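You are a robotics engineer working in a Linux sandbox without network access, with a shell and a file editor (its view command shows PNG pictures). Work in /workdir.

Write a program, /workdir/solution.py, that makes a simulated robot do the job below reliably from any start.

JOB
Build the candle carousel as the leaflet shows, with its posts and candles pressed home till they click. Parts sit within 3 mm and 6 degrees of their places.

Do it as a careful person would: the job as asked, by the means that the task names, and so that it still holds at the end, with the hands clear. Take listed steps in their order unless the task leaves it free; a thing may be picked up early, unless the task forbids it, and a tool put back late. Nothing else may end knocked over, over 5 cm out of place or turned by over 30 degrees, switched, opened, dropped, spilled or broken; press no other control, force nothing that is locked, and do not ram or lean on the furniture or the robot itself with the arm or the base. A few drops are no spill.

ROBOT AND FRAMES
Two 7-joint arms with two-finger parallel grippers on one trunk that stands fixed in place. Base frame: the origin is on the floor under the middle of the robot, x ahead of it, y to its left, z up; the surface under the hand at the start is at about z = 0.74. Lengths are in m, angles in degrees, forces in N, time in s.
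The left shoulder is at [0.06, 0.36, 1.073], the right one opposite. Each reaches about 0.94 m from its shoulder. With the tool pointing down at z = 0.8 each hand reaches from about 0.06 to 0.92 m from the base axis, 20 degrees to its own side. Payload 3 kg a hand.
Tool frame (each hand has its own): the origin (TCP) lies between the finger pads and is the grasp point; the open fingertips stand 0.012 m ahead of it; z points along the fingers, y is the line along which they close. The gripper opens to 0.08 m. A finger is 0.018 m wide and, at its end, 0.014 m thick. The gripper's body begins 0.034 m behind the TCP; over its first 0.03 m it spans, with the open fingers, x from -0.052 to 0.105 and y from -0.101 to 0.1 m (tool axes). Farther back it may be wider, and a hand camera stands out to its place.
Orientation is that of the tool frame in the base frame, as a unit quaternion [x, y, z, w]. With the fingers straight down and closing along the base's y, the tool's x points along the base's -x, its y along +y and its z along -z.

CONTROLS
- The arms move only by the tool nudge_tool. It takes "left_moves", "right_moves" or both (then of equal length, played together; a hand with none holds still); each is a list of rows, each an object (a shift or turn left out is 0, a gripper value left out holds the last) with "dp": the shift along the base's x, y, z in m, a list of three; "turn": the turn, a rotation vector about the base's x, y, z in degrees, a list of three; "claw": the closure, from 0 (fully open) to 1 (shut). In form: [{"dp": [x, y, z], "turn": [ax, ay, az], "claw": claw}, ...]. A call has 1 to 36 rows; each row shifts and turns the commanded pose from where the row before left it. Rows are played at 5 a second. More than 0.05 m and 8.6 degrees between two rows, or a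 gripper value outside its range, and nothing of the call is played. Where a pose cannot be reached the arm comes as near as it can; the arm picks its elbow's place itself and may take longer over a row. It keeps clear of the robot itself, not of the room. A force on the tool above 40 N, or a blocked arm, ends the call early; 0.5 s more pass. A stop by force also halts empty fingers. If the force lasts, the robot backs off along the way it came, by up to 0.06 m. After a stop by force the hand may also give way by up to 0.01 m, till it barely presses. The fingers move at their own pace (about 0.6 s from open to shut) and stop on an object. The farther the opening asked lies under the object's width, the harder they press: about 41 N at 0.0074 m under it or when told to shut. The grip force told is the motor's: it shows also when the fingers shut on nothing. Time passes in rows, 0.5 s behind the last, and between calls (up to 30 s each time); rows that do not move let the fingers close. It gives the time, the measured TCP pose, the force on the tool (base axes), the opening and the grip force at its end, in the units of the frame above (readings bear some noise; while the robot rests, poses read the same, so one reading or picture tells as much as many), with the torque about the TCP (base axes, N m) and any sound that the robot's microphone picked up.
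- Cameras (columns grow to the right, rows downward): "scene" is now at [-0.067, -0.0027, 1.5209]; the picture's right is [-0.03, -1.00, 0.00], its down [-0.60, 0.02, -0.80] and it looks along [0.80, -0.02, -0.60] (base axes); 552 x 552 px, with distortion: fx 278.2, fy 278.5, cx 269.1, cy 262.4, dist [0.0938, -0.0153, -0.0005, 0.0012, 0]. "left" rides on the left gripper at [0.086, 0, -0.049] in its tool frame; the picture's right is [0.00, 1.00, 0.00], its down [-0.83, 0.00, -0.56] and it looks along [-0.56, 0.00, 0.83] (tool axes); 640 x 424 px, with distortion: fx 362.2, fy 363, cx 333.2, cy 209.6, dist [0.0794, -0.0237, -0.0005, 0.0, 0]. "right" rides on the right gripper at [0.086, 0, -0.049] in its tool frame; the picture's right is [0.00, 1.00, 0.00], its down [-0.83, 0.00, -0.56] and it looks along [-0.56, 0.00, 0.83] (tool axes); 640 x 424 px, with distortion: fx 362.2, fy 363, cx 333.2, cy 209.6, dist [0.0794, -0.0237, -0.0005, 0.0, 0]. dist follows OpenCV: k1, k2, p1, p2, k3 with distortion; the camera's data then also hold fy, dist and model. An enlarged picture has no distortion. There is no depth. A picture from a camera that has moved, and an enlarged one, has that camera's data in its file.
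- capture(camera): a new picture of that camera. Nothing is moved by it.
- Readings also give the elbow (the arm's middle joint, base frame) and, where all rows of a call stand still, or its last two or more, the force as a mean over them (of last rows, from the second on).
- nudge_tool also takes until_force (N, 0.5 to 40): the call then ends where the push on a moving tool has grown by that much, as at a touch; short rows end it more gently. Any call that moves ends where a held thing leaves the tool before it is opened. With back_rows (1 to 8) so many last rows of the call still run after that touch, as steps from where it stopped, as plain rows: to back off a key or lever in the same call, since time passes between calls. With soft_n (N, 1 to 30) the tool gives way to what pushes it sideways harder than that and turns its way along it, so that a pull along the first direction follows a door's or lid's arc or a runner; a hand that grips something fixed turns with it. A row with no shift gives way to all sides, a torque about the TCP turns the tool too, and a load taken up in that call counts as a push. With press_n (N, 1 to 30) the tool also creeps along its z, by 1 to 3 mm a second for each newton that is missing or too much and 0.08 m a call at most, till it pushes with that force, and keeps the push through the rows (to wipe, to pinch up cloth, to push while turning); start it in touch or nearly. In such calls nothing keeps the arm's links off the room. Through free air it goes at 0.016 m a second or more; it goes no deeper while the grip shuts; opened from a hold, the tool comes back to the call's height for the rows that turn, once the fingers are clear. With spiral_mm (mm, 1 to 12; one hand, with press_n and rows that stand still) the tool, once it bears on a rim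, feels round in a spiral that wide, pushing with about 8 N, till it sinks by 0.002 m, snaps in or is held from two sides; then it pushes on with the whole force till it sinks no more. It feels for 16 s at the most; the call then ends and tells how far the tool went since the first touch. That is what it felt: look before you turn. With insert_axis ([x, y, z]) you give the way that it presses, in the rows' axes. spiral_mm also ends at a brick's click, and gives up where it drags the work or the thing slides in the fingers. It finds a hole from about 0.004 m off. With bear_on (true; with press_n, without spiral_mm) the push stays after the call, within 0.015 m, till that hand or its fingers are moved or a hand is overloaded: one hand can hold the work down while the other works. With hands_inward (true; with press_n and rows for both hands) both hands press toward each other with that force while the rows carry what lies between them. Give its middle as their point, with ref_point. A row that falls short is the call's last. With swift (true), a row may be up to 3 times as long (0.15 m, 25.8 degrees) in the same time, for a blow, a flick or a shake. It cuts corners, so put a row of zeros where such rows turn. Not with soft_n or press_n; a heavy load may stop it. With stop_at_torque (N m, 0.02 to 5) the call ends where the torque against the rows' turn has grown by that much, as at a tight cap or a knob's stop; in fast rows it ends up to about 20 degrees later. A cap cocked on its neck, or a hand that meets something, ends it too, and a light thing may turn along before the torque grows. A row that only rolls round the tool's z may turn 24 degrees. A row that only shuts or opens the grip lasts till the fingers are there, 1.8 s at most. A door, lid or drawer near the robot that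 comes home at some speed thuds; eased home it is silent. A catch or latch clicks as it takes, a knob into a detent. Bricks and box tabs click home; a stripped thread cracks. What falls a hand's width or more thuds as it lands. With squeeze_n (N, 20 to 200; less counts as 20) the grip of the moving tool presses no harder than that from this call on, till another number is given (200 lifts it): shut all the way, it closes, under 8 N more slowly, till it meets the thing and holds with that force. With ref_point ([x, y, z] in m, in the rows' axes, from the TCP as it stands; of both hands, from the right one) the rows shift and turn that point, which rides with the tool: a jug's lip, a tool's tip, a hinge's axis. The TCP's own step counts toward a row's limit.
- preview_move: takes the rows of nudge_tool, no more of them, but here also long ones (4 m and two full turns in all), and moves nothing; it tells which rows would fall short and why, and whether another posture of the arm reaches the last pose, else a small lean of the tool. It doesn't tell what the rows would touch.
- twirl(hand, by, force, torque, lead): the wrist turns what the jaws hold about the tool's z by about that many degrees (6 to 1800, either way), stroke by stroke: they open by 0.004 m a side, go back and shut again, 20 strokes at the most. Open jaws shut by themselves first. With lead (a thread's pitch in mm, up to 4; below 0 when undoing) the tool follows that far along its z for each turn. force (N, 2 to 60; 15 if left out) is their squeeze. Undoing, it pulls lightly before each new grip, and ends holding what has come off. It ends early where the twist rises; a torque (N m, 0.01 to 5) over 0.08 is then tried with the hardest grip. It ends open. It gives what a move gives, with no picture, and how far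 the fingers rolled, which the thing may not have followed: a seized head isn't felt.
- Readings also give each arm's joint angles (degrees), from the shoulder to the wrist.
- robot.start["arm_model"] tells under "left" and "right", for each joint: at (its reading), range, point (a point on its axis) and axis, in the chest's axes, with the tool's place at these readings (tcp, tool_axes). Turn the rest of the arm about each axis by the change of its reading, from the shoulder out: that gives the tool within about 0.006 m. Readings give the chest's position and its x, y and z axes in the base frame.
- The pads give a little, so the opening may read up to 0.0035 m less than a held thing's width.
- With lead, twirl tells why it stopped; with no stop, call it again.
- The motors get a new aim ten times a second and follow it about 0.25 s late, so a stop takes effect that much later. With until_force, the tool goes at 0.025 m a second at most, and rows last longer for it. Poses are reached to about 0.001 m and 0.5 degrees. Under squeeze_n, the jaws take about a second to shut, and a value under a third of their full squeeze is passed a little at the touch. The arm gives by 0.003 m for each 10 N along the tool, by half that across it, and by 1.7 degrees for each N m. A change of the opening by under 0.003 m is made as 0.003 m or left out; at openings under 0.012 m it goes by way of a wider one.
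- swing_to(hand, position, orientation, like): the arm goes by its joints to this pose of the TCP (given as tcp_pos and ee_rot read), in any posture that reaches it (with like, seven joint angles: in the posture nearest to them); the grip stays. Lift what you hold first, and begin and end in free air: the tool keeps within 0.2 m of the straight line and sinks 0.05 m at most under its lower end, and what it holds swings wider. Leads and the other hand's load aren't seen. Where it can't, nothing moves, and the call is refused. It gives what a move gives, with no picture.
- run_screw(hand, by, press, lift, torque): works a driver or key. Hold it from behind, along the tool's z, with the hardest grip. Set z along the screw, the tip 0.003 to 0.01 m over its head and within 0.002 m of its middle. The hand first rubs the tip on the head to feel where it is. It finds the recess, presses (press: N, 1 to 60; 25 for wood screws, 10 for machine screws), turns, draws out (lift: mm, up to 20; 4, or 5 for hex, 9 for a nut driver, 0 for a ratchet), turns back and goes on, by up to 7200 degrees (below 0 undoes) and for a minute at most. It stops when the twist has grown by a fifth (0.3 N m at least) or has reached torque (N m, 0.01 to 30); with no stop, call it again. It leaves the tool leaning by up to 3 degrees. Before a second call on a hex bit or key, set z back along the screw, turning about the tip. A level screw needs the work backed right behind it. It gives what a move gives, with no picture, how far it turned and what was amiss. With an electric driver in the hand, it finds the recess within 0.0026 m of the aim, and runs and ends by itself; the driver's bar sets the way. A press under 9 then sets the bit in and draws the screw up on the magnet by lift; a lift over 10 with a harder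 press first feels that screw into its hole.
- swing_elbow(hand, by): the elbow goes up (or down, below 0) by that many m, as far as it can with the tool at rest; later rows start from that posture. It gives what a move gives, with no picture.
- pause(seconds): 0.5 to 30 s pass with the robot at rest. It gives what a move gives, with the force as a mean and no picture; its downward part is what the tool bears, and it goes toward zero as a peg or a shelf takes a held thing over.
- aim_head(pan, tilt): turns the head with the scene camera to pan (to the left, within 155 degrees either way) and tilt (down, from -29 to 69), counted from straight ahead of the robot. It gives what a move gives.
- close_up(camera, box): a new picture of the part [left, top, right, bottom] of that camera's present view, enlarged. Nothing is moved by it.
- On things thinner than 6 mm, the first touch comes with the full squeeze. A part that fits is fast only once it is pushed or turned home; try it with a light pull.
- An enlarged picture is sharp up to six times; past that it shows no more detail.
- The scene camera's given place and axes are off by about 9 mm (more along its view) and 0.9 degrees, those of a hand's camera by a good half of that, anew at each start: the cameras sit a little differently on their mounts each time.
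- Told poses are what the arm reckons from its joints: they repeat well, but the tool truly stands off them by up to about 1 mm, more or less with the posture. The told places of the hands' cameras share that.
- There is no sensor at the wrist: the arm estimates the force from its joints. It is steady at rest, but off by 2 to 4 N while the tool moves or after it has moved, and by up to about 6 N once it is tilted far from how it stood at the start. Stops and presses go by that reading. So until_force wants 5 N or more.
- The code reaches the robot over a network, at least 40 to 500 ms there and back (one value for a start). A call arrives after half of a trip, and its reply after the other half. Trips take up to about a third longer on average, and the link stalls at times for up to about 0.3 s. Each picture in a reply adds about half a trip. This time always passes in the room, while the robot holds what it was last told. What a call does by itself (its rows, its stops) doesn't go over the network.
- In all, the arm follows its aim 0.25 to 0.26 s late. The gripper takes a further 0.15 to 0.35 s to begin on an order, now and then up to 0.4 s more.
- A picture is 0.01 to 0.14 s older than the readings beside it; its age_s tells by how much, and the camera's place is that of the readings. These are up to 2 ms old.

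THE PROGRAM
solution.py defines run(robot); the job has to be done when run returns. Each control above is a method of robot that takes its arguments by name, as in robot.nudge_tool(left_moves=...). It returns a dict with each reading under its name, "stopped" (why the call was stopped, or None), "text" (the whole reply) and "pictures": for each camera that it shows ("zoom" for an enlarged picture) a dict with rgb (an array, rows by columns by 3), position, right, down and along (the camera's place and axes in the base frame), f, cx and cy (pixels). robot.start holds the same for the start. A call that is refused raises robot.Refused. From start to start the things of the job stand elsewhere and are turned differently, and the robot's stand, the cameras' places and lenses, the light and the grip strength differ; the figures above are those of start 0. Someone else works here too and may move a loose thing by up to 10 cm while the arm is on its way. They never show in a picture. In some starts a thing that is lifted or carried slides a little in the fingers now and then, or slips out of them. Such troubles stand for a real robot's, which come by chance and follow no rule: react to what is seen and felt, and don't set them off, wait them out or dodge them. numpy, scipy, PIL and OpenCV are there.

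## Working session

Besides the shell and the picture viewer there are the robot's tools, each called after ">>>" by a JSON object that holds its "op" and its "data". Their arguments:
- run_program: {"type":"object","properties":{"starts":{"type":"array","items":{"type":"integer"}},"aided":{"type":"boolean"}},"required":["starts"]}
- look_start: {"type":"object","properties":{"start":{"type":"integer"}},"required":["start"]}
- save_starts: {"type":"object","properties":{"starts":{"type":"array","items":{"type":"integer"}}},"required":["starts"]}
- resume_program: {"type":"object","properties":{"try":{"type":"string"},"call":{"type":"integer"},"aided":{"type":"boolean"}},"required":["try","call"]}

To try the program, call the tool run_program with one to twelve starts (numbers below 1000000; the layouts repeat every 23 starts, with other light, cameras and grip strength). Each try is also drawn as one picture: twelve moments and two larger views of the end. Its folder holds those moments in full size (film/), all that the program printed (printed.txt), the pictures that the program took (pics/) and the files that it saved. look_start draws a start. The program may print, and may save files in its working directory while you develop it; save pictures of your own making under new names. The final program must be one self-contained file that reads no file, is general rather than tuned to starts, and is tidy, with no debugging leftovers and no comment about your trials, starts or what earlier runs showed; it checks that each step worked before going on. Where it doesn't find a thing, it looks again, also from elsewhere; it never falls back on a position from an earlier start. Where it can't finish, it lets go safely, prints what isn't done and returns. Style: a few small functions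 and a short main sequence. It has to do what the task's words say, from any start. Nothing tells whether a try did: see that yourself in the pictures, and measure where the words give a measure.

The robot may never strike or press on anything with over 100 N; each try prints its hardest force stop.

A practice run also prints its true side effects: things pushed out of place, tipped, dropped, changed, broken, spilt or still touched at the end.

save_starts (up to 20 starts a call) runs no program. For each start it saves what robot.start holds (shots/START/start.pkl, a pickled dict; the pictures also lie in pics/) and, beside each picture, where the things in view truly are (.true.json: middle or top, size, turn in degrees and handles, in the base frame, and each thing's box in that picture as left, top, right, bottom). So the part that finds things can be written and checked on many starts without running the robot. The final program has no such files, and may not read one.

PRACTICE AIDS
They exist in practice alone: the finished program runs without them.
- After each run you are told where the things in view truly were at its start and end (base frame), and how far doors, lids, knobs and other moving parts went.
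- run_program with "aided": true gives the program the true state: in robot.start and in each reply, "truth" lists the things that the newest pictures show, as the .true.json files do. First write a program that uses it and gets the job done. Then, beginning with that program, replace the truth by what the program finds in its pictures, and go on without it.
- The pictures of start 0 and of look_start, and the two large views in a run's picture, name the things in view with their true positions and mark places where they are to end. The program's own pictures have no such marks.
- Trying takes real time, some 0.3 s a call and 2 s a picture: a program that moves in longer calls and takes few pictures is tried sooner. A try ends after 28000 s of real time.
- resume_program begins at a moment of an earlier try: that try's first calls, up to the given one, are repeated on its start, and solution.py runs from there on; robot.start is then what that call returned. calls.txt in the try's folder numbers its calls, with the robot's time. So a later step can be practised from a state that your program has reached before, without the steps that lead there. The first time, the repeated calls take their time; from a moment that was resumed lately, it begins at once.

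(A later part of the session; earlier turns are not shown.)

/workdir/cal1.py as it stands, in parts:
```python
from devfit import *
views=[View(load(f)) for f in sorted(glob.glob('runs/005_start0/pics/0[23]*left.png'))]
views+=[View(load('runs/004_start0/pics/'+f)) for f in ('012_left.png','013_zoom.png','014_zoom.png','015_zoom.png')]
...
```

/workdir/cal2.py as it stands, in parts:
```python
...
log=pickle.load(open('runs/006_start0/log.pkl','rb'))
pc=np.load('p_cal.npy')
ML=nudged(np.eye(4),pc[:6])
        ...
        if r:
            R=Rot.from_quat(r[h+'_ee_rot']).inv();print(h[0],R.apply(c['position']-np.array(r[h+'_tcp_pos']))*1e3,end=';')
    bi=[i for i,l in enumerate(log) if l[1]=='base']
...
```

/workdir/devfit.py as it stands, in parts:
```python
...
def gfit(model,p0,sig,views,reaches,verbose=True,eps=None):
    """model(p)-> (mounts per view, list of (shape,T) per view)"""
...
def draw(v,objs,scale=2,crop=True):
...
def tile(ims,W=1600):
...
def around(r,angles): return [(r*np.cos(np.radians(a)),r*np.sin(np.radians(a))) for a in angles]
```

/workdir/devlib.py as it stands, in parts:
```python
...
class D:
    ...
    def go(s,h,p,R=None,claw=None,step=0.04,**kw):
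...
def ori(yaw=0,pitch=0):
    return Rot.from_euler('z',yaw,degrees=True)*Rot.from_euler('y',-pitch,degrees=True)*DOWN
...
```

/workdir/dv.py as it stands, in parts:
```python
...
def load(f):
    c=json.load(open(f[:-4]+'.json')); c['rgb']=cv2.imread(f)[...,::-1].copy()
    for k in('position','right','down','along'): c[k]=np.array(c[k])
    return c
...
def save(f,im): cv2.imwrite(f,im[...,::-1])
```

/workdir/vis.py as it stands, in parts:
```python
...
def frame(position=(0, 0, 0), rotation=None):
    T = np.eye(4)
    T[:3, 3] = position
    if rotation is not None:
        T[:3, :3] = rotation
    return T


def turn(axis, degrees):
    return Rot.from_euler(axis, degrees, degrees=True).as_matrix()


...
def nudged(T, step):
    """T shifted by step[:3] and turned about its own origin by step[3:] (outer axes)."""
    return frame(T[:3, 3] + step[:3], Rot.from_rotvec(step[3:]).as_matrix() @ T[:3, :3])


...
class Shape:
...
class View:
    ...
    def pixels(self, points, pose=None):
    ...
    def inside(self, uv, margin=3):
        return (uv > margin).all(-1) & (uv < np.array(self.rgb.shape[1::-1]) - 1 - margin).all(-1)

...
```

View /tmp/m.png

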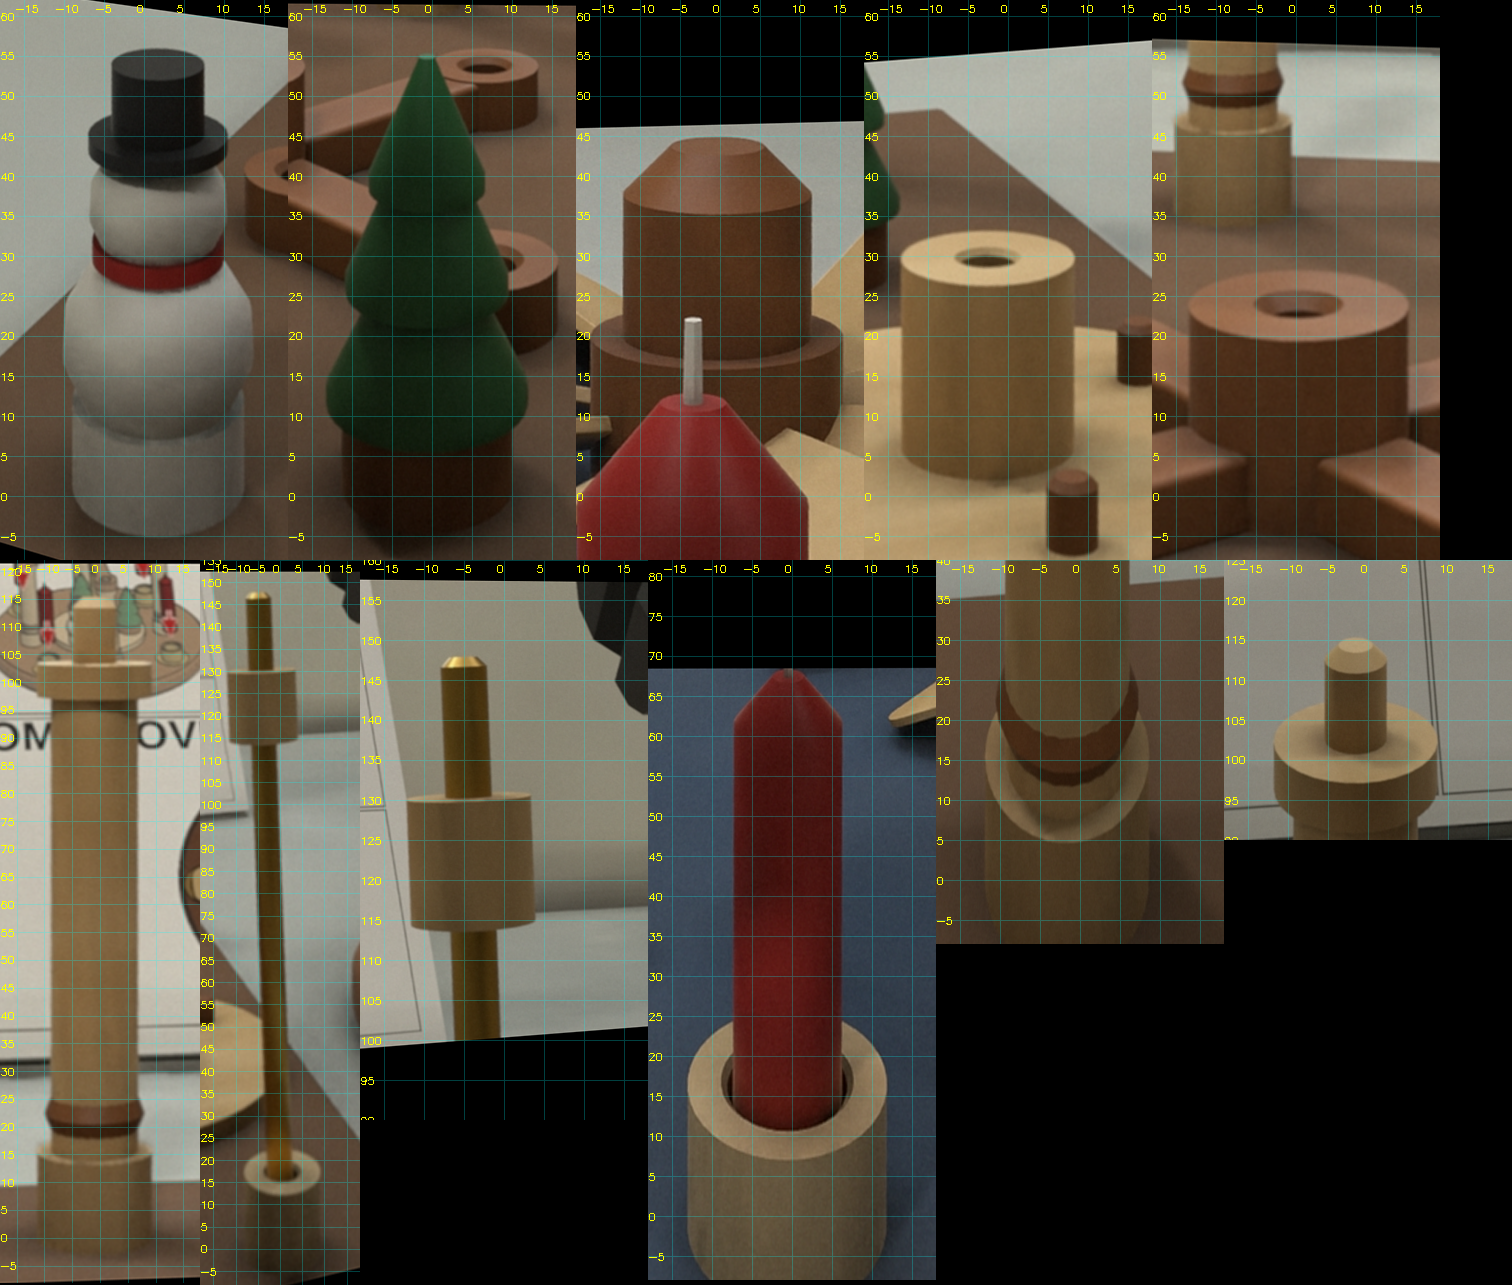

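```bash
cd /workdir; cat > cal3.py <<'E'
from devfit import *
import pickle,sys
from cal2 import log,ML
MR=np.load('MR.npy')
def base(d):
    L=[(0,0,[(d['R0']-2,2,0),(d['R0'],d['zr']-5,0),(d['R0'],d['zr'],0),(d['R1'],d['H'])]),(0,0,[(d['colr'],d['H']),(d['colr'],d['colh']),(d['pr'],d['colh'],0),(d['pr'],d['ph']-1,0),(d['pr']-1,d['ph'],0)])]
    L+=[(x,y,[(d['dishr']-1,d['dishz']-1,0),(d['dishr'],d['dishz']),(d['cupr'],d['dishz'],0),(d['cupr'],37)]) for x,y in around(d['Rc'],(0,90,180,270))]
    L+=[(x,y,[(d['dr'],d['H'],0),(d['dr'],d['dh']),(d['dr']-1.2,d['dh']+1.2,0)]) for x,y in around(d['Rd'],(45,135,225,315))]
    return Shape(L,[(x,y,d['rim'],37) for x,y in around(d['Rc'],(0,90,180,270))])
def tt(d):
    return Shape([(0,0,[(d['R'],0),(d['R'],d['h']),(d['r'],d['h']),(d['r'],30)])]+[(x,y,[(d['pr'],d['h']),(d['pr'],d['ph'],0),(d['pr']-1,d['ph']+1,0)]) for x,y in around(d['Rp'],(0,120,240))],[(0,0,d['hole'],30)])
def cross(d):
    lines=[]
    for a in (0,90,180,270):
        for s in(-1,1):
            lines.append(np.array([[14,s*d['w'],d['ah']],[55,s*d['w'],d['ah']]])@turn('z',a).T)
    ends=around(d['R'],(0,90,180,270))
    return Shape([(0,0,[(d['r'],0,0),(d['r'],24)])]+[(x,y,[(d['er'],0),(d['er'],d['eh'])]) for x,y in ends],[(0,0,d['hole'],24)]+[(x,y,d['ehole'],d['eh']) for x,y in ends],lines)
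def post(d): return Shape([(0,0,[(d['fr'],0),(d['fr'],d['fh']),(d['r'],d['fh'],0),(d['r'],d['b0'],0),(d['br'],d['b1']),(d['r'],d['b2'],0),(d['r'],d['c0'],0),(d['cr'],d['c0']),(d['cr'],d['c1']),(d['pr'],d['c1']),(d['pr'],d['p1']),(2,117,0)])])
def spindle(d): return Shape([(0,0,[(d['r'],20,0),(d['r'],d['c0'],0),(d['cr'],d['c0']),(d['cr'],d['c1']),(d['r'],d['c1'],0),(d['r'],148.8,0),(1.8,150)])])
def candle(d): return Shape([(0,0,[(d['r'],0,0),(d['r'],d['s'],0),(d['tr'],70)]),(0,0,[(d['hr'],0),(d['hr'],d['hh'])])])
def fir(d): return Shape([(0,0,[(d['r0'],0),(d['r0'],d['z0'],0),(d['r1'],d['z1']),(d['r2'],d['z2'],0),(d['r3'],d['z3']),(d['r4'],d['z4'],0),(d['r5'],d['z5']),(1,55,0)])])
def snow(d): return Shape([(0,0,[(d['r0'],0),(d['r0'],12,0),(d['r1'],d['z1'],0),(d['r1'],d['z2'],0),(d['r3'],d['z3']),(d['r3'],d['z4']),(d['r5'],d['z5'],0),(d['r5'],39,0),(7,d['z6'],0),(d['r6'],d['z6']),(d['r6'],d['z7']),(d['r8'],d['z7'],0),(d['r8'],54)])])
def wheel(d): return Shape([(0,0,[(d['R'],0,0),(d['R'],d['h']),(d['r'],d['h'],0),(d['r'],d['s']),(d['tr'],d['top'])])])
S={'base':(base,dict(R0=102,R1=100.3,H=20.5,zr=15,Rc=84,Rd=65,cupr=10.2,dishr=15.8,dishz=23.3,rim=8.3,dr=3.8,dh=33.6,pr=2.9,ph=36,colr=7.9,colh=24.4),[.657,.024,.74],-2.6),
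'turntable':(tt,dict(R=46,h=5,r=11,pr=3,ph=13,Rp=30,hole=4.3),[.665,.208,.746],180),
'cross':(cross,dict(w=6,ah=10,R=65,r=14,er=10,eh=11,hole=5.5,ehole=5.5),[.69,.35,.746],45),
'post':(post,dict(fr=10.5,fh=16,r=8,b0=19,br=9,b1=22,b2=25,c0=99,cr=10.5,c1=105,pr=4,p1=115),[.815,.32,.746],0),
'spindle':(spindle,dict(r=3,c0=116,cr=8,c1=132),[.578,.192,.746],0),
'candle':(candle,dict(r=7,s=63,tr=2.5,hr=13,hh=18),[.565,-.23,.746],0),
'fir':(fir,dict(r0=11,z0=11,r1=13,z1=13,r2=8.5,z2=25,r3=10.5,z3=26.5,r4=5.5,z4=37,r5=7.5,z5=38.5),[.599,.311,.746],0),
'snowman':(snow,dict(r0=11,r1=12,z1=16,z2=23,r3=8.3,z3=28,z4=31,r5=8.5,z5=35,z6=42.5,r6=8.8,z7=44.5,r8=6),[.565,.39,.746],0),
'wheel':(wheel,dict(R=16,h=21,r=12,s=39,tr=6,top=45),[.763,-.315,.746],0)}
extra={'base':['013','014','015'],'turntable':['007'],'cross':['006'],'fir':['005'],'snowman':['004']}
ims=[]
for name in sys.argv[1:]:
    f,D,pos,yaw=S[name]
    vs=[(View(l[3]),ML if l[0]=='left' else MR) for l in log if l[1]==name]+[(View(load(f'runs/004_start0/pics/{k}_zoom.png')),ML) for k in extra.get(name,[])]
    views=[v for v,m in vs];n=len(views)
    def model(p):
        s=f(dict(zip(D,p[6+3*n:])) if len(p)>6+3*n else D);T=nudged(frame(pos,turn('z',yaw)),p[:6])
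        return [m for v,m in vs],[[(s,frame(p[6+3*i:9+3*i])@T)] for i in range(n)]
    sig=[.002,.002,.001]+[.05 if name=='spindle' else .002]*2+[.05 if name in('base','turntable','cross') else 1e-6]+[.0007]*(3*n)
    p,e=gfit(model,np.zeros(len(sig)),sig,views,[14,14,10,10,7,7,5,5],False)
    p,e=gfit(model,np.r_[p,list(D.values())],sig+[1.5]*len(D),views,[5,5,4,3,3,3,2,2,2,2]);print(name,p[:6]*1e3,{k:round(float(x),2) for k,x in zip(D,p[6+3*n:])})
    m,o=model(p)
    for i in {'base':[5],'wheel':[1],'spindle':[4],'candle':[1],'post':[3]}.get(name,[0]): ims.append(draw(views[i],o[i],1))
save('/tmp/m.png',tile(ims,1500))
E
python3 cal3.py base turntable cross post spindle candle fir snowman wheel
cat > cal4.py <<'E'
from devfit import *
import cal1,cal2
log=cal2.log
for mode in (0,1,2,-1):
    views=[]
    for i,l in enumerate(log):
        if l[1]=='base':
            v=View(log[i-1][3]);r=log[i-1][2]
            R=v.told[:3,:3]@np.array([[0,1,0],[-.83,0,-.56],[-.56,0,.83]])
            q=np.array(r['right_tcp_pos'])+R@[.086,0,-.049]
            v.told[:3,3]+=mode*(q-v.told[:3,3]);views.append(v)
    cal1.views=views
    p,e=gfit(cal1.model,np.r_[np.zeros(6),cal2.pc[6:10]],[.01]*3+cal1.sig[3:],views,[14,14,14,10,10,7,7,5,5,3,3,2,2]);print(mode,p[:9]*1e3,p[9])
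E
python3 cal4.py
```

```text
med|off| [0.15, 0.16, 0.16, 0.14, 0.15, 0.19, 0.39, 0.41, 0.23]
base [-0.025  0.36  -0.769 -0.429  1.066 -0.172] {'R0': 103.35, 'R1': 100.5, 'H': 20.42, 'zr': 16.39, 'Rc': 83.99, 'Rd': 64.51, 'cupr': 10.24, 'dishr': 15.69, 'dishz': 23.3, 'rim': 8.25, 'dr': 3.85, 'dh': 32.83, 'pr': 2.84, 'ph': 35.92, 'colr': 7.82, 'colh': 24.23}
med|off| [0.2, 0.17, 0.2]
turntable [ 3.028 -0.157 -3.415 -0.787 -2.098 -1.918] {'R': 46.0, 'h': 5.97, 'r': 10.98, 'pr': 2.88, 'ph': 12.97, 'Rp': 30.97, 'hole': 4.13}
med|off| [0.3, 0.27, 0.5]
cross [ 1.376 -0.212 -1.628 -0.685 -1.027 -2.102] {'w': 6.69, 'ah': 9.15, 'R': 65.26, 'r': 13.89, 'er': 10.86, 'eh': 10.1, 'hole': 5.58, 'ehole': 5.68}
med|off| [0.22, 0.14, 0.18, 0.22]
post [ 4.094  1.24  -4.028  0.792 -2.136  0.   ] {'fr': 10.51, 'fh': 15.92, 'r': 7.93, 'b0': 20.01, 'br': 9.1, 'b1': 22.8, 'b2': 25.0, 'c0': 99.06, 'cr': 10.46, 'c1': 104.98, 'pr': 3.94, 'p1': 115.09}
med|off| [0.24, 0.72, 0.33, 0.59, 0.13]
spindle [ -0.895  -1.408  -3.251 -26.852  36.487   0.   ] {'r': 2.8, 'c0': 117.71, 'cr': 7.81, 'c1': 133.35}
med|off| [0.2, 0.17]
candle [ 4.088  0.417 -4.495  0.596  0.117 -0.   ] {'r': 6.98, 's': 63.8, 'tr': 2.05, 'hr': 12.84, 'hh': 18.0}
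med|off| [0.72, 0.84, 0.71]
fir [ 1.642  0.491 -1.34  -2.058 -1.841  0.   ] {'r0': 10.57, 'z0': 10.38, 'r1': 12.88, 'z1': 11.95, 'r2': 7.76, 'z2': 24.7, 'r3': 10.46, 'z3': 25.71, 'r4': 6.2, 'z4': 36.89, 'r5': 7.48, 'z5': 38.72}
med|off| [0.31, 0.4, 0.3]
snowman [ 3.461 -0.121 -3.287 -0.707 -0.739  0.   ] {'r0': 10.98, 'r1': 12.15, 'z1': 16.61, 'z2': 22.33, 'r3': 8.44, 'z3': 29.08, 'z4': 32.03, 'r5': 8.76, 'z5': 34.29, 'z6': 43.08, 'r6': 8.96, 'z7': 44.98, 'r8': 5.99}
med|off| [0.2, 0.18, 0.23, 0.25, 0.24]
wheel [ 1.491 -0.665 -2.497  1.094 -0.316 -0.   ] {'R': 15.83, 'h': 21.16, 'r': 11.9, 's': 38.94, 'tr': 5.93, 'top': 44.91}
med|off| [0.2, 0.24, 0.23, 0.23, 0.3, 0.36]
0 [  1.456  -1.351  10.727  13.354 -12.254   3.356 657.007  24.173 741.091] -2.6679110588288855
med|off| [0.23, 0.24, 0.23, 0.25, 0.35, 0.46]
1 [  1.808  -1.496  10.702  11.557 -13.208   5.12  656.571  24.1   742.789] -2.7879461880620195
med|off| [0.33, 0.25, 0.31, 0.28, 0.53, 0.57]
2 [  1.974  -1.67   10.761   9.594 -13.282   5.153 656.12   24.011 744.518] -2.7954392895953277
med|off| [0.33, 0.23, 0.28, 0.26, 0.36, 0.31]
-1 [  1.129  -1.393  10.942  14.564 -11.337   1.826 657.419  24.244 739.327] -2.5649608838937605
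```

View /tmp/m.png

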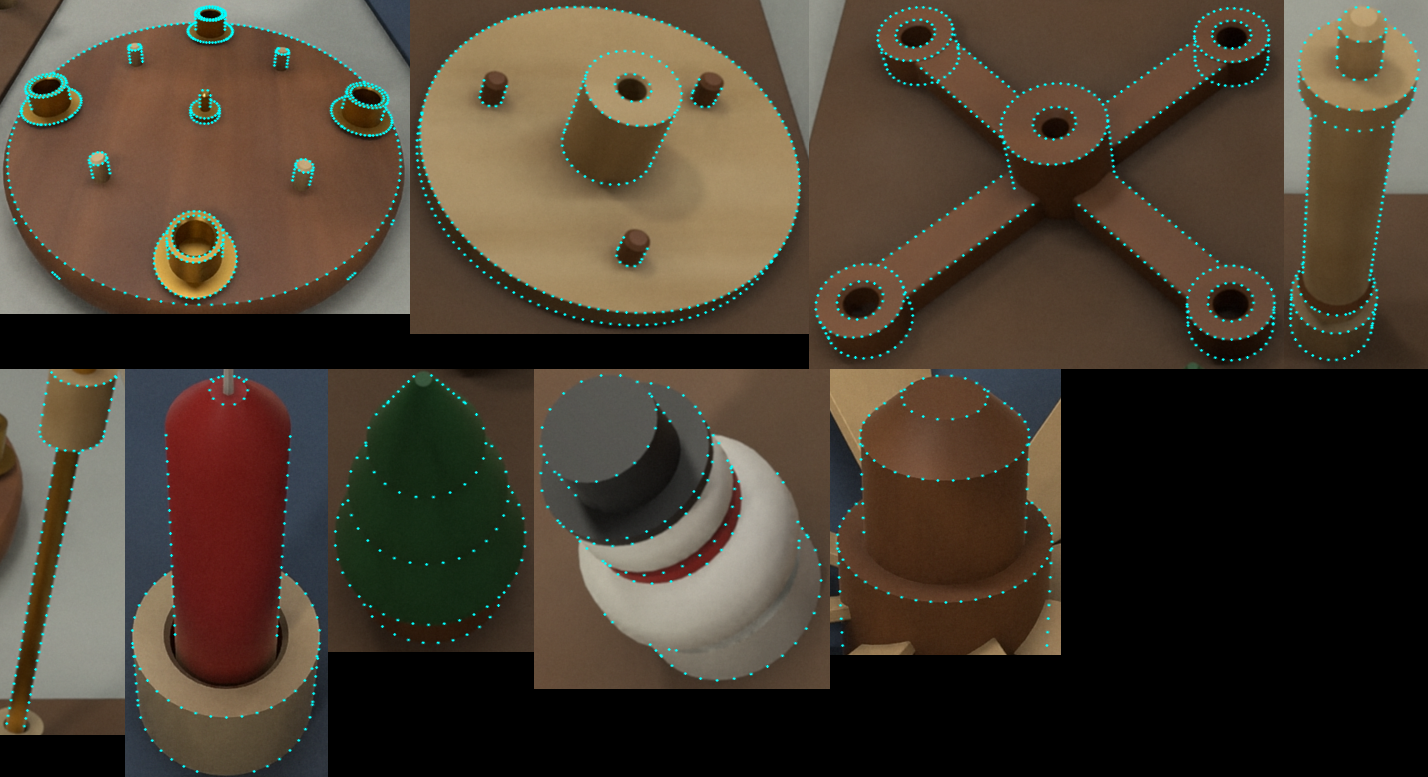

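```bash
cd /workdir; cat > cal5.py <<'E'
import sys; sys.argv=sys.argv[:1]
src=open('cal3.py').read().split('ims=[]')[0]; exec(src)
fit={'base':{'R0': 104, 'R1': 101, 'H': 20.42, 'zr': 16.39, 'Rc': 84.5, 'Rd': 65, 'cupr': 10.24, 'dishr': 15.69, 'dishz': 23.3, 'rim': 8.25, 'dr': 3.85, 'dh': 32.83, 'pr': 2.84, 'ph': 35.92, 'colr': 7.82, 'colh': 24.23},
'turntable':{'R': 46.0, 'h': 6, 'r': 11, 'pr': 2.9, 'ph': 13, 'Rp': 31, 'hole': 4.13},
'cross':{'w': 6.7, 'ah': 9.15, 'R': 65.05, 'r': 14, 'er': 11, 'eh': 10, 'hole': 5.6, 'ehole': 5.7},
'post':{'fr': 10.5, 'fh': 16, 'r': 8, 'b0': 20.01, 'br': 9.1, 'b1': 22.8, 'b2': 25.0, 'c0': 99, 'cr': 10.5, 'c1': 105, 'pr': 4, 'p1': 115.09},
'candle':{'r': 7, 's': 64, 'tr': 2.05, 'hr': 13, 'hh': 18.0},
'snowman':{'r0': 11, 'r1': 12.15, 'z1': 16.61, 'z2': 22.33, 'r3': 8.44, 'z3': 29.08, 'z4': 32.03, 'r5': 8.76, 'z5': 34.29, 'z6': 43, 'r6': 9, 'z7': 45, 'r8': 6},
'wheel':{'R': 16, 'h': 21.16, 'r': 12, 's': 39, 'tr': 6, 'top': 45}}
names=list(fit)
V=[]
for n in names:
    V+=[(View(l[3]),l[0],n,tuple(l[3]['position'])) for l in log if l[1]==n]
    V+=[(View(c:=load(f'runs/004_start0/pics/{k}_zoom.png')),'left',n,tuple(c['position'])) for k in extra.get(n,[])]
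V+=[(View(c:=load(f)),'left','base',tuple(c['position'])) for f in sorted(glob.glob('runs/005_start0/pics/0[23]*left.png'))]
V+=[(View(c:=load('runs/004_start0/pics/022_zoom.png')),'right','candle',tuple(c['position']))]
keys=sorted(set(v[3] for v in V));views=[v[0] for v in V]
bd=list(fit['base']);pc=np.load('p_cal.npy')
shapes={n:S[n][0](fit[n]) for n in names}
def model(p):
    M={'left':nudged(np.eye(4),p[:6]),'right':nudged(np.eye(4),p[6:12])};W={'left':p[12:15],'right':p[15:18]}
    sh=dict(shapes);sh['base']=base(dict(zip(bd,p[18:34])))
    T={n:frame(np.array(S[n][2])+p[34+4*i:37+4*i],turn('z',S[n][3]+p[37+4*i])) for i,n in enumerate(names)}
    k0=34+4*len(names)
    return [M[v[1]] for v in V],[[(sh[v[2]],frame(W[v[1]]+p[k0+3*keys.index(v[3]):][:3])@T[v[2]])] for v in V]
p0=np.r_[pc[:6]-[0,0,.002,0,0,0],np.array([1.456,-1.351,8,13.354,-12.254,3.356])/1e3,np.zeros(6),list(fit['base'].values()),np.zeros(4*len(names)+3*len(keys))]
sig=([.005]*3+[.01]*3)*2+[.001]*6+[1]*16+[.0003,.0003,.0001,1]*len(names)+[.0003]*3*len(keys)
p,e=gfit(model,p0,sig,views,[8,8,6,6,5,4,3,3,2,2,2])
print(p[:18]*1e3);print({k:round(float(x),2) for k,x in zip(bd,p[18:34])})
for i,n in enumerate(names): print(n,p[34+4*i:38+4*i]*[1e3,1e3,1e3,1])
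print((p[34+4*len(names):]*1e3).reshape(-1,3).std(0))
np.save('p5.npy',p)
E
time python3 cal5.py
```

```text
med|off| [0.15, 0.16, 0.16, 0.16, 0.16, 0.19, 0.37, 0.37, 0.21, 0.36, 0.19, 0.28, 0.58, 0.55, 0.61, 0.36, 0.32, 0.32, 0.37, 0.31, 0.25, 0.54, 0.94, 0.34, 0.24, 0.33, 0.19, 0.2, 0.2, 0.32, 0.34, 0.34, 0.28, 0.47, 0.48, 0.35, 0.35]
[  4.496   0.768  -4.439  -2.345   6.016   0.637   1.421  -0.954   4.804  13.503 -12.23    2.311   0.194   0.881   0.115   0.311   0.223  -0.567]
{'R0': 105.45, 'R1': 102.57, 'H': 20.02, 'zr': 16.01, 'Rc': 85.64, 'Rd': 65.82, 'cupr': 10.48, 'dishr': 16.05, 'dishz': 22.97, 'rim': 8.4, 'dr': 3.91, 'dh': 32.72, 'pr': 2.91, 'ph': 35.88, 'colr': 8.0, 'colh': 23.97}
base [-0.355 -0.101  0.022  0.009]
turntable [-0.18   0.375 -0.329 -0.231]
cross [-0.599 -0.269  0.343 -0.205]
post [ 0.211  0.399 -0.201 -0.   ]
candle [ 0.447  0.162 -0.234  0.   ]
snowman [ 0.61  -0.071  0.251  0.001]
wheel [-0.089 -0.395  0.144 -0.   ]
[0.283 0.262 0.452]
real	0m17.733s
user	0m18.701s
sys	0m0.378s
```

```bash
cd /workdir; df -h . | tail -1; cat > col.py <<'E'
from devfit import *
import pickle,json
def chroma(v):
    im=cv2.GaussianBlur(v.rgb.astype(np.float32),(0,0),1.0)+4
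    L=np.log(im);f=np.dstack([L[...,0]-L[...,1],L[...,1]-L[...,2],L[...,1]])
    g=f[(abs(f[...,0])<.15)&(abs(f[...,1])<.2)&(f[...,2]>np.percentile(f[...,2],55))]
    w=np.median(g,0);return f-w,w
S={}
for s in range(12):
    st=pickle.load(open(f'shots/{s}/start.pkl','rb'));T=json.load(open(f'shots/{s}/pics/000_scene.true.json'))['things']
    for h in('left','right'):
        v=View(st['pictures'][h]);f,w=chroma(v);print(w,end=' ')
        for t in T:
            c=np.array(t['centre']);n=t['name'].split()[-1];z0=t['foot_top_z'][0]
            P={'base':[[a,b,.02] for a,b in around(.04,range(0,360,30))],'turntable':[[a,b,.006] for a,b in around(.022,range(0,360,30))],'fir':[[0,0,.02],[0,0,.025]],'snowman':[[0,0,.018]],'cross':[[0,0,.016],[0,0,.02]],'post':[[0,0,z] for z in(.04,.06,.08)],'candle':[[0,0,.04],[0,0,.05]],'wheel':[[0,0,.03]]}.get(n)
            if not P: continue
            Q={n:P}
            if n=='snowman': Q['hat']=[[0,0,.05]]
            if n=='candle': Q['blue']=[[.06,.01,0]]
            if n=='spindle': Q['mat']=[[-.03,.06,0]]
            if n=='post': Q['mat']=[[-.03,.03,0]]
            if n=='wheel': Q['vane']=[[a,b,.012] for a,b in around(.07,np.arange(0,360,45)+t['yaw'])]
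            if n=='base': Q['cup']=[[a,b,.026] for a,b in around(.086,np.arange(0,360,90)+t['yaw'])]
            for k,P in Q.items():
                uv=v.pixels(np.array(P)+[c[0],c[1],z0]);uv=np.round(uv[v.inside(uv)]).astype(int)
                S.setdefault(k,[]).extend(f[uv[:,1],uv[:,0]])
print()
for k,a in S.items(): print(k,len(a),*np.percentile(a,[15,50,85],axis=0).T.round(2))
st=pickle.load(open(f'shots/5/start.pkl','rb'));o=[]
for s,h in((5,'left'),(8,'left'),(4,'right')):
    st=pickle.load(open(f'shots/{s}/start.pkl','rb'));f,w=chroma(View(st['pictures'][h]))
    o.append(np.clip(np.dstack([f[...,0]*300+60,f[...,1]*300+60,0*f[...,0]+60]),0,255).astype(np.uint8)[::-1,::-1])
save('/tmp/m.png',np.hstack(o))
E
python3 col.py
```

```text
/dev/vda        252G  1.5G   80G   2% /
[-0.01   0.069  4.979] [-0.005  0.059  5.054] [0.018 0.079 5.049] [-0.025  0.048  5.078] [0.013 0.09  5.04 ] [-0.018  0.062  5.047] [0.033 0.085 4.983] [-0.013  0.055  5.077] [-0.016  0.046  5.068] [-0.016  0.067  4.872] [-0.054  0.082  5.164] [0.007 0.09  5.054] [-0.007  0.068  5.089] [0.013 0.095 4.98 ] [0.018 0.083 5.018] [-0.007  0.079  5.099] [0.05  0.112 5.035] [0.038 0.108 5.002] [0.002 0.073 5.108] [0.021 0.076 4.954] [0.009 0.086 5.004] [0.025 0.088 4.825] [-0.011  0.085  5.042] [0.013 0.104 5.002] 
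base 283 [0.34 0.37 0.39] [0.2  0.25 0.29] [-0.81 -0.66 -0.53]
cup 91 [0.29 0.41 0.53] [0.71 1.02 1.58] [-1.23 -1.01 -0.52]
turntable 148 [0.16 0.17 0.19] [0.24 0.26 0.28] [-0.29 -0.11 -0.03]
snowman 12 [0.05 0.07 0.11] [0.01 0.03 0.05] [-0.92 -0.48 -0.2 ]
hat 12 [0.03 0.05 0.16] [-0.02  0.    0.08] [-0.85 -0.72 -0.65]
fir 48 [-0.62 -0.53 -0.41] [0.48 0.52 0.56] [-1.24 -1.02 -0.89]
cross 24 [0.37 0.39 0.52] [0.25 0.28 0.47] [-1.59 -0.84 -0.57]
wheel 12 [0.4  0.42 0.45] [0.29 0.36 0.43] [-0.98 -0.77 -0.63]
vane 107 [0.17 0.18 0.19] [0.24 0.29 0.31] [-0.22 -0.05  0.03]
post 147 [0.08 0.24 0.27] [0.08 0.36 0.41] [-0.87 -0.54 -0.33]
mat 49 [0.25 0.26 0.27] [0.18 0.2  0.21] [-0.87 -0.79 -0.7 ]
candle 64 [0.34 1.08 1.28] [-0.13  0.06  0.1 ] [-1.58 -1.43 -0.93]
blue 48 [-0.16 -0.15 -0.12] [-0.24 -0.23 -0.21] [-0.73 -0.68 -0.63]
```

View /tmp/m.png

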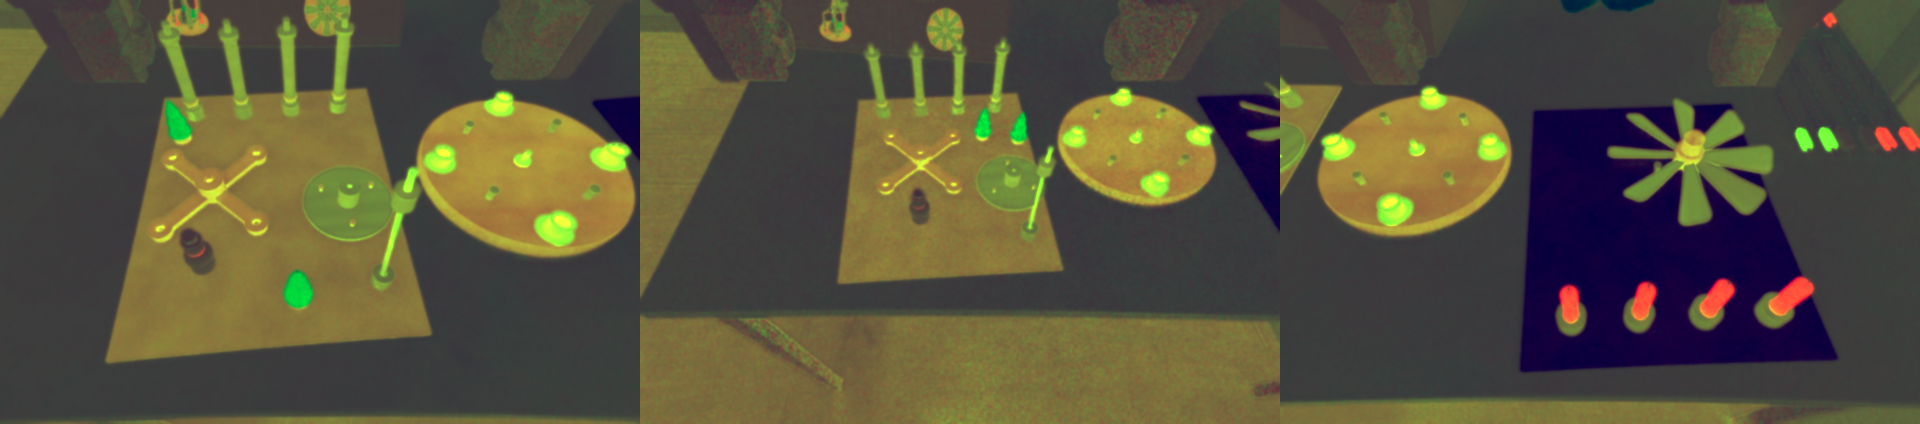

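```bash
cd /workdir; cat devlib.py > solution.py; cat >> solution.py <<'E'
def run(robot):
    d=D(robot);h='right'
    def show(l,r=None):
        if r is not None: d.last=r
        r=d.last;print(l,r['t'],r[h+'_tcp_pos'],r[h+'_ee_rot'],r[h+'_contact_force'],r[h+'_gripper_width'],r[h+'_grasp_force'],r['stopped'])
    def rows(l,R,**k): show(l,robot.nudge_tool(**{h+'_moves':R},**k))
    d.go('left',[0.40,0.42,1.08])
    P=np.array([.657-.086*np.cos(.046),.024+.086*np.sin(.046),0.80])
    d.go(h,P+[0,0,.1],ori(),claw=0.5);show('hi %s'%P)
    d.go(h,P);show('lo')
    for i in range(2): show('pause',robot.pause(seconds=0.5))
    rows('zero',[{}])
    for i in range(3): rows('+.3',[{'dp':[0.0003,0,0]}])
    for i in range(3): rows('-.3',[{'dp':[-0.0003,0,0]}])
    rows('touch',[{'dp':[0,0,-0.004]}]*8,until_force=6)
    print(d.last['text'].split('\n')[-3:],[k for k in d.last if k not in robot.start])
    rows('zero',[{}]*2)
    rows('up2',[{'dp':[0,0,0.002]}])
    rows('close',[{'claw':1}])
    rows('drag',[{'dp':[-0.008,0,0]}]*10)
    rows('turn',[{'turn':[0,0,5]}]*8,ref_point=[0.086,0,0])
    rows('open',[{'claw':0.5}])
    rows('up',[{'dp':[0,0,0.04]}]*4)
    r=robot.preview_move(right_moves=[{'dp':[0.1,0,0]},{'dp':[0.4,0,0]}]);print(r)
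E
```

```text
(no output)
```

>>> {"op": "run_program", "data": {"starts": [0], "aided": true}}

```text
start 0: the program ran to its end; ended at 24 s after 21 calls; force stops 0; side effects: none; picture: runs/007_start0/film.png
truly, at the start (base frame, m): carousel base middle [0.657, 0.024, 0.758], turned 178.0 degrees; carousel turntable middle [0.665, 0.208, 0.761], turned -90.0 degrees; wooden snowman middle [0.565, 0.39, 0.773], turned -90.0 degrees; wooden fir middle [0.755, 0.207, 0.773], turned 174.0 degrees; wooden fir middle [0.599, 0.311, 0.773], turned 51.0 degrees; top cross middle [0.69, 0.35, 0.758], turned -90.0 degrees; brass spindle middle [0.578, 0.192, 0.821], turned -90.0 degrees; vane wheel middle [0.763, -0.315, 0.769], turned 12.0 degrees; turned post middle [0.815, 0.38, 0.804], turned -90.0 degrees; turned post middle [0.815, 0.32, 0.804], turned -90.0 degrees; turned post middle [0.815, 0.26, 0.804], turned -90.0 degrees; turned post middle [0.815, 0.2, 0.804], turned -90.0 degrees; slim candle middle [0.565, -0.17, 0.781], turned -90.0 degrees; slim candle middle [0.565, -0.23, 0.781], turned -90.0 degrees; slim candle middle [0.565, -0.29, 0.781], turned -90.0 degrees; slim candle middle [0.565, -0.35, 0.781], turned -90.0 degrees
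truly, at the end (base frame, m): carousel base middle [0.662, 0.024, 0.758], turned 177.0 degrees; carousel turntable middle [0.665, 0.208, 0.761], turned -90.0 degrees; wooden snowman middle [0.565, 0.39, 0.773], turned -90.0 degrees; wooden fir middle [0.755, 0.207, 0.773], turned 174.0 degrees; wooden fir middle [0.599, 0.311, 0.773], turned 51.0 degrees; top cross middle [0.69, 0.35, 0.758], turned -90.0 degrees; brass spindle middle [0.578, 0.192, 0.821], turned -90.0 degrees; vane wheel middle [0.763, -0.315, 0.769], turned 12.0 degrees; turned post middle [0.815, 0.38, 0.804], turned -90.0 degrees; turned post middle [0.815, 0.32, 0.804], turned -90.0 degrees; turned post middle [0.815, 0.26, 0.804], turned -90.0 degrees; turned post middle [0.815, 0.2, 0.804], turned -90.0 degrees; slim candle middle [0.565, -0.17, 0.781], turned -90.0 degrees; slim candle middle [0.565, -0.23, 0.781], turned -90.0 degrees; slim candle middle [0.565, -0.29, 0.781], turned -90.0 degrees; slim candle middle [0.565, -0.35, 0.781], turned -90.0 degrees
the last pose from here)', 'right hand would fall short': 'row 2 (row 2: the arm is stretched; short by 0.269 m and 0.0 degrees; no clear posture reaches the last pose from here)', 'truth': [{'name': 'carousel base', 'centre': [0.662, 0.024, 0.758], 'size': [0.212, 0.212, 0.037], 'yaw': 177.0, 'tilt': 0, 'foot_top_z': [0.74, 0.777]}, {'name': 'carousel turntable', 'centre': [0.665, 0.208, 0.761], 'size': [0.092, 0.092, 0.03], 'yaw': -90.0, 'tilt': 0, 'foot_top_z': [0.746, 0.776]}, {'name': 'wooden snowman', 'centre': [0.565, 0.39, 0.773], 'size': [0.024, 0.024, 0.054], 'yaw': -90.0, 'tilt': 0, 'foot_top_z': [0.746, 0.8]}, {'name': 'wooden fir', 'centre': [0.755, 0.207, 0.773], 'size': [0.026, 0.026, 0.055], 'yaw': 174.0, 'tilt': 0, 'foot_top_z':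 [0.746, 0.801]}, {'name': 'wooden fir', 'centre': [0.599, 0.311, 0.773], 'size': [0.026, 0.026, 0.055], 'yaw': 51.0, 'tilt': 0, 'foot_top_z': [0.746, 0.801]}, {'name': 'top cross', 'centre': [0.69, 0.35, 0.758], 'size': [0.115, 0.115, 0.024], 'yaw': -90.0, 'tilt': 0, 'foot_top_z': [0.746, 0.77]}, {'name': 'brass spindle', 'centre': [0.578, 0.192, 0.821], 'size': [0.016, 0.016, 0.15], 'yaw': -90.0, 'tilt': 3, 'foot_top_z': [0.746, 0.896]}, {'name': 'vane wheel', 'centre': [0.763, -0.315, 0.769], 'size': [0.19, 0.19, 0.046], 'yaw': 12.0, 'tilt': 0, 'foot_top_z': [0.746, 0.792]}, {'name': 'turned post', 'centre': [0.815, 0.38, 0.804], 'size': [0.021, 0.021, 0.117], 'yaw': -90.0, 'tilt': 0, 'foot_top_z': [0.746, 0.863]}, {'name': 'turned post', 'centre': [0.815, 0.32, 0.804], 'size': [0.021, 0.021, 0.117], 'yaw': -90.0, 'tilt': 0, 'foot_top_z': [0.746, 0.863]}, {'name': 'turned post', 'centre': [0.815, 0.26, 0.804], 'size': [0.021, 0.021, 0.117], 'yaw': -90.0, 'tilt': 0, 'foot_top_z': [0.746, 0.863]}, {'name': 'turned post', 'centre': [0.815, 0.2, 0.804], 'size': [0.021, 0.021, 0.117], 'yaw': -90.0, 'tilt': 0, 'foot_top_z': [0.746, 0.863]}, {'name': 'slim candle', 'centre': [0.565, -0.17, 0.781], 'size': [0.014, 0.014, 0.07], 'yaw': -90.0, 'tilt': 0, 'foot_top_z': [0.746, 0.816]}, {'name': 'slim candle', 'centre': [0.565, -0.23, 0.781], 'size': [0.014, 0.014, 0.07], 'yaw': -90.0, 'tilt': 0, 'foot_top_z': [0.746, 0.816]}, {'name': 'slim candle', 'centre': [0.565, -0.29, 0.781], 'size': [0.014, 0.014, 0.07], 'yaw': -90.0, 'tilt': 0, 'foot_top_z': [0.746, 0.816]}, {'name': 'slim candle', 'centre': [0.565, -0.35, 0.781], 'size': [0.014, 0.014, 0.07], 'yaw': -90.0, 'tilt': 0, 'foot_top_z': [0.746, 0.816]}], 'pictures': {}}
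```

```bash
cd /workdir; cut -c1-330 runs/007_start0/printed.txt
```

```text
hi [0.57109097 0.0279546  0.8       ] 3.4 [0.5714, 0.029, 0.8995] [0.0, 1.0, -0.001, -0.001] [-0.4, -1.3, -0.4] 0.04 0.1 None
lo 4.6 [0.5712, 0.0276, 0.8005] [0.0, 1.0, 0.0, -0.001] [-1.6, -0.8, 0.5] 0.04 0.1 None
pause 5.7 [0.5706, 0.0276, 0.8002] [0.0, 1.0, 0.0, 0.0] [-1.1, -0.8, 0.5] 0.04 0.0 None
pause 6.8 [0.5706, 0.0276, 0.8002] [0.0, 1.0, 0.0, 0.0] [-1.1, -0.8, 0.7] 0.04 0.1 None
zero 7.5 [0.5706, 0.0276, 0.8002] [0.0, 1.0, 0.0, 0.0] [-1.1, -0.9, 0.5] 0.04 0.0 None
+.3 8.3 [0.5717, 0.0275, 0.8005] [0.0, 1.0, 0.0, 0.0] [-1.0, -0.7, 0.8] 0.04 0.1 None
+.3 9.1 [0.5712, 0.0276, 0.8006] [0.0, 1.0, 0.0, 0.0] [-1.2, -0.6, 0.8] 0.04 0.0 None
+.3 9.9 [0.5724, 0.0277, 0.8007] [0.0, 1.0, 0.0, 0.0] [-1.1, -0.6, 0.6] 0.04 0.1 None
-.3 10.7 [0.5712, 0.0275, 0.8006] [0.0, 1.0, 0.0, 0.0] [-1.2, -0.7, 0.5] 0.04 0.0 None
-.3 11.5 [0.5712, 0.0275, 0.8007] [0.0, 1.0, 0.0, 0.0] [-1.2, -0.8, 0.5] 0.04 0.1 None
-.3 12.3 [0.5712, 0.0276, 0.8006] [0.0, 1.0, 0.0, 0.0] [-1.2, -0.7, 0.4] 0.04 0.1 None
touch 14.8 [0.571, 0.0278, 0.7723] [0.0, 1.0, 0.0, 0.0] [-0.9, 0.6, 1.6] 0.04 0.0 stopped in row 8 (right hand): the force on the tool changed by as much as was asked; the commanded pose now lies on the row's line, as far along as the tool got
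['chest axes: [[1.0, 0.0, 0.0], [0.0, 1.0, 0.0], [0.0, 0.0, 1.0]]', 'head pan, tilt: [-1.6, 37.1]', "stopped in row 8 (right hand): the force on the tool changed by as much as was asked; the commanded pose now lies on the row's line, as far along as the tool got"] ["right joints allow a turn about the tool's z of", 'stopped in r
zero 15.8 [0.571, 0.0278, 0.7721] [0.0, 1.0, 0.0, 0.0] [-1.0, 0.6, 1.5] 0.04 0.0 None
up2 16.6 [0.5708, 0.0279, 0.7736] [0.0, 1.0, 0.0, 0.0] [-1.0, 0.6, 1.2] 0.04 0.1 None
close 17.8 [0.5709, 0.0277, 0.774] [-0.001, 1.0, 0.0, 0.0] [-1.0, 0.0, 1.1] 0.031 41.1 None
drag 19.0 [0.541, 0.0278, 0.774] [0.0, 1.0, 0.001, 0.001] [-1.4, 0.9, 0.8] 0.0 32.0 stopped in row 4 (right hand): the held thing left the tool; the commanded pose is now the measured one
turn 21.1 [0.5612, -0.0278, 0.7733] [-0.342, 0.94, 0.0, 0.001] [-0.9, 0.1, 0.4] 0.0 31.8 None
open 22.3 [0.5611, -0.0276, 0.7737] [-0.341, 0.94, 0.0, 0.001] [-0.8, -0.1, 1.0] 0.04 0.0 None
up 23.7 [0.5614, -0.0282, 0.9337] [-0.341, 0.94, 0.0, 0.002] [-1.0, -0.2, 0.0] 0.04 0.0 None
{'stopped': None, 'text': 'right hand would fall short: row 2 (row 2: the arm is stretched; short by 0.269 m and 0.0 degrees; no clear posture reaches the last pose from here)', 'right hand would fall short': 'row 2 (row 2: the arm is stretched; short by 0.269 m and 0.0 degrees; no clear posture reaches the last pose from here)'
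```

```bash
cd /workdir; cat devlib.py > solution.py; cat >> solution.py <<'E'
import re
def run(robot):
    d=D(robot);F=open('out.txt','w')
    def show(l,r=None):
        if r is not None: d.last=r
        r=d.last;print(l,r['t'],r[h+'_tcp_pos'],r[h+'_contact_force'],r[h+'_gripper_width'],r[h+'_grasp_force'],(r['stopped'] or '')[:70],[x for x in r['text'].split('\n') if re.search('sound|click|hear',x)],file=F,flush=True)
    def rows(l,R,**k): show(l,robot.nudge_tool(**{h+'_moves':R},**k))
    def truth(n):
        r=robot.capture(camera='scene');print([(t['centre'],t['yaw'],t['tilt'],t['foot_top_z']) for t in r['truth'] if n in t['name']],file=F,flush=True)
    B=np.array([.657,.0242,0]);u=lambda a:np.array([np.cos(np.radians(a-2.6)),np.sin(np.radians(a-2.6)),0]);Z=np.array([0,0,1.])
    h='left'
    d.go('right',[0.40,-0.42,1.08])
    P=np.array([.815,.38,.746+.087])
    d.go(h,P+Z*.1,ori(),claw=0.5);d.go(h,P);d.go(h,P);rows('close',[{'claw':1}]);d.go(h,P+Z*.09);show('up')
    Q=B+.066*u(135)+Z*(.76+.087)
    d.go(h,Q+Z*.08);d.go(h,Q+Z*.02);d.go(h,Q+Z*.02);show('hover %s'%Q)
    robot.capture(camera='left')
    for i in range(13): rows('down',[{'dp':[0,0,-0.002]}])
    for i in range(3): rows('down',[{'dp':[0,0,-0.002]}])
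    rows('open',[{'claw':0.5}]);rows('up',[{'dp':[0,0,0.04]}]*3);d.go(h,[.4,.42,1.08]);truth('post')
    h='right'
    P=np.array([.565,-.17,.746+.056])
    d.go(h,P+Z*.1,ori(),claw=0.5);d.go(h,P);d.go(h,P);rows('close',[{'claw':1}]);d.go(h,P+Z*.09);show('up')
    Q=B+.086*u(270)+Z*(.777+.056)
    d.go(h,Q+Z*.08);d.go(h,Q+Z*.004);d.go(h,Q+Z*.004);show('hover %s'%Q)
    robot.capture(camera='right')
    for i in range(14): rows('down',[{'dp':[0,0,-0.002]}])
    rows('open',[{'claw':0.5}]);rows('up',[{'dp':[0,0,0.04]}]*3)
    P=B+.086*u(180)+Z*.777
    d.go(h,P+Z*.15,ori(45));truth('candle');d.go(h,P);show('lo')
    rows('close',[{'claw':1}])
    rows('drag',[{'dp':[-0.008,0,0]}]*5)
    rows('drag',[{'dp':[-0.008,0,0]}]*5)
    rows('turn',[{'turn':[0,0,-5]}]*8,ref_point=[0.086,0,0])
    rows('open',[{'claw':0.5}])
    rows('up',[{'dp':[0,0,0.04]}]*4)
E
```

```text
(no output)
```

>>> {"op": "run_program", "data": {"starts": [0], "aided": true}}

```text
start 0: the program ran to its end; ended at 75 s after 64 calls; force stops 1, the hardest at 40 N; side effects: none; picture: runs/008_start0/film.png
truly, at the start (base frame, m): carousel base middle [0.657, 0.024, 0.758], turned 178.0 degrees; carousel turntable middle [0.665, 0.208, 0.761], turned -90.0 degrees; wooden snowman middle [0.565, 0.39, 0.773], turned -90.0 degrees; wooden fir middle [0.755, 0.207, 0.773], turned 174.0 degrees; wooden fir middle [0.599, 0.311, 0.773], turned 51.0 degrees; top cross middle [0.69, 0.35, 0.758], turned -90.0 degrees; brass spindle middle [0.578, 0.192, 0.821], turned -90.0 degrees; vane wheel middle [0.763, -0.315, 0.769], turned 12.0 degrees; turned post middle [0.815, 0.38, 0.804], turned -90.0 degrees; turned post middle [0.815, 0.32, 0.804], turned -90.0 degrees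; turned post middle [0.815, 0.26, 0.804], turned -90.0 degrees; turned post middle [0.815, 0.2, 0.804], turned -90.0 degrees; slim candle middle [0.565, -0.17, 0.781], turned -90.0 degrees; slim candle middle [0.565, -0.23, 0.781], turned -90.0 degrees; slim candle middle [0.565, -0.29, 0.781], turned -90.0 degrees; slim candle middle [0.565, -0.35, 0.781], turned -90.0 degrees
truly, at the end (base frame, m): carousel base middle [0.657, 0.024, 0.758], turned 177.0 degrees; carousel turntable middle [0.665, 0.208, 0.761], turned -90.0 degrees; wooden snowman middle [0.565, 0.39, 0.773], turned -90.0 degrees; wooden fir middle [0.755, 0.207, 0.773], turned 174.0 degrees; wooden fir middle [0.599, 0.311, 0.773], turned 51.0 degrees; top cross middle [0.69, 0.35, 0.758], turned -90.0 degrees; brass spindle middle [0.578, 0.192, 0.821], turned -90.0 degrees; vane wheel middle [0.763, -0.315, 0.769], turned 12.0 degrees; turned post middle [0.613, 0.073, 0.819], turned -90.0 degrees; turned post middle [0.815, 0.32, 0.804], turned -90.0 degrees; turned post middle [0.815, 0.26, 0.804], turned -90.0 degrees; turned post middle [0.815, 0.2, 0.804], turned -90.0 degrees; slim candle middle [0.653, -0.062, 0.798], turned -90.0 degrees; slim candle middle [0.565, -0.23, 0.781], turned -90.0 degrees; slim candle middle [0.565, -0.29, 0.781], turned -90.0 degrees; slim candle middle [0.565, -0.35, 0.781], turned -90.0 degrees
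STOP stopped in row 4 (right hand): the force on the tool passed its limit at 40 N (the readings are from after the stop); the commanded pose is now the measured one
```

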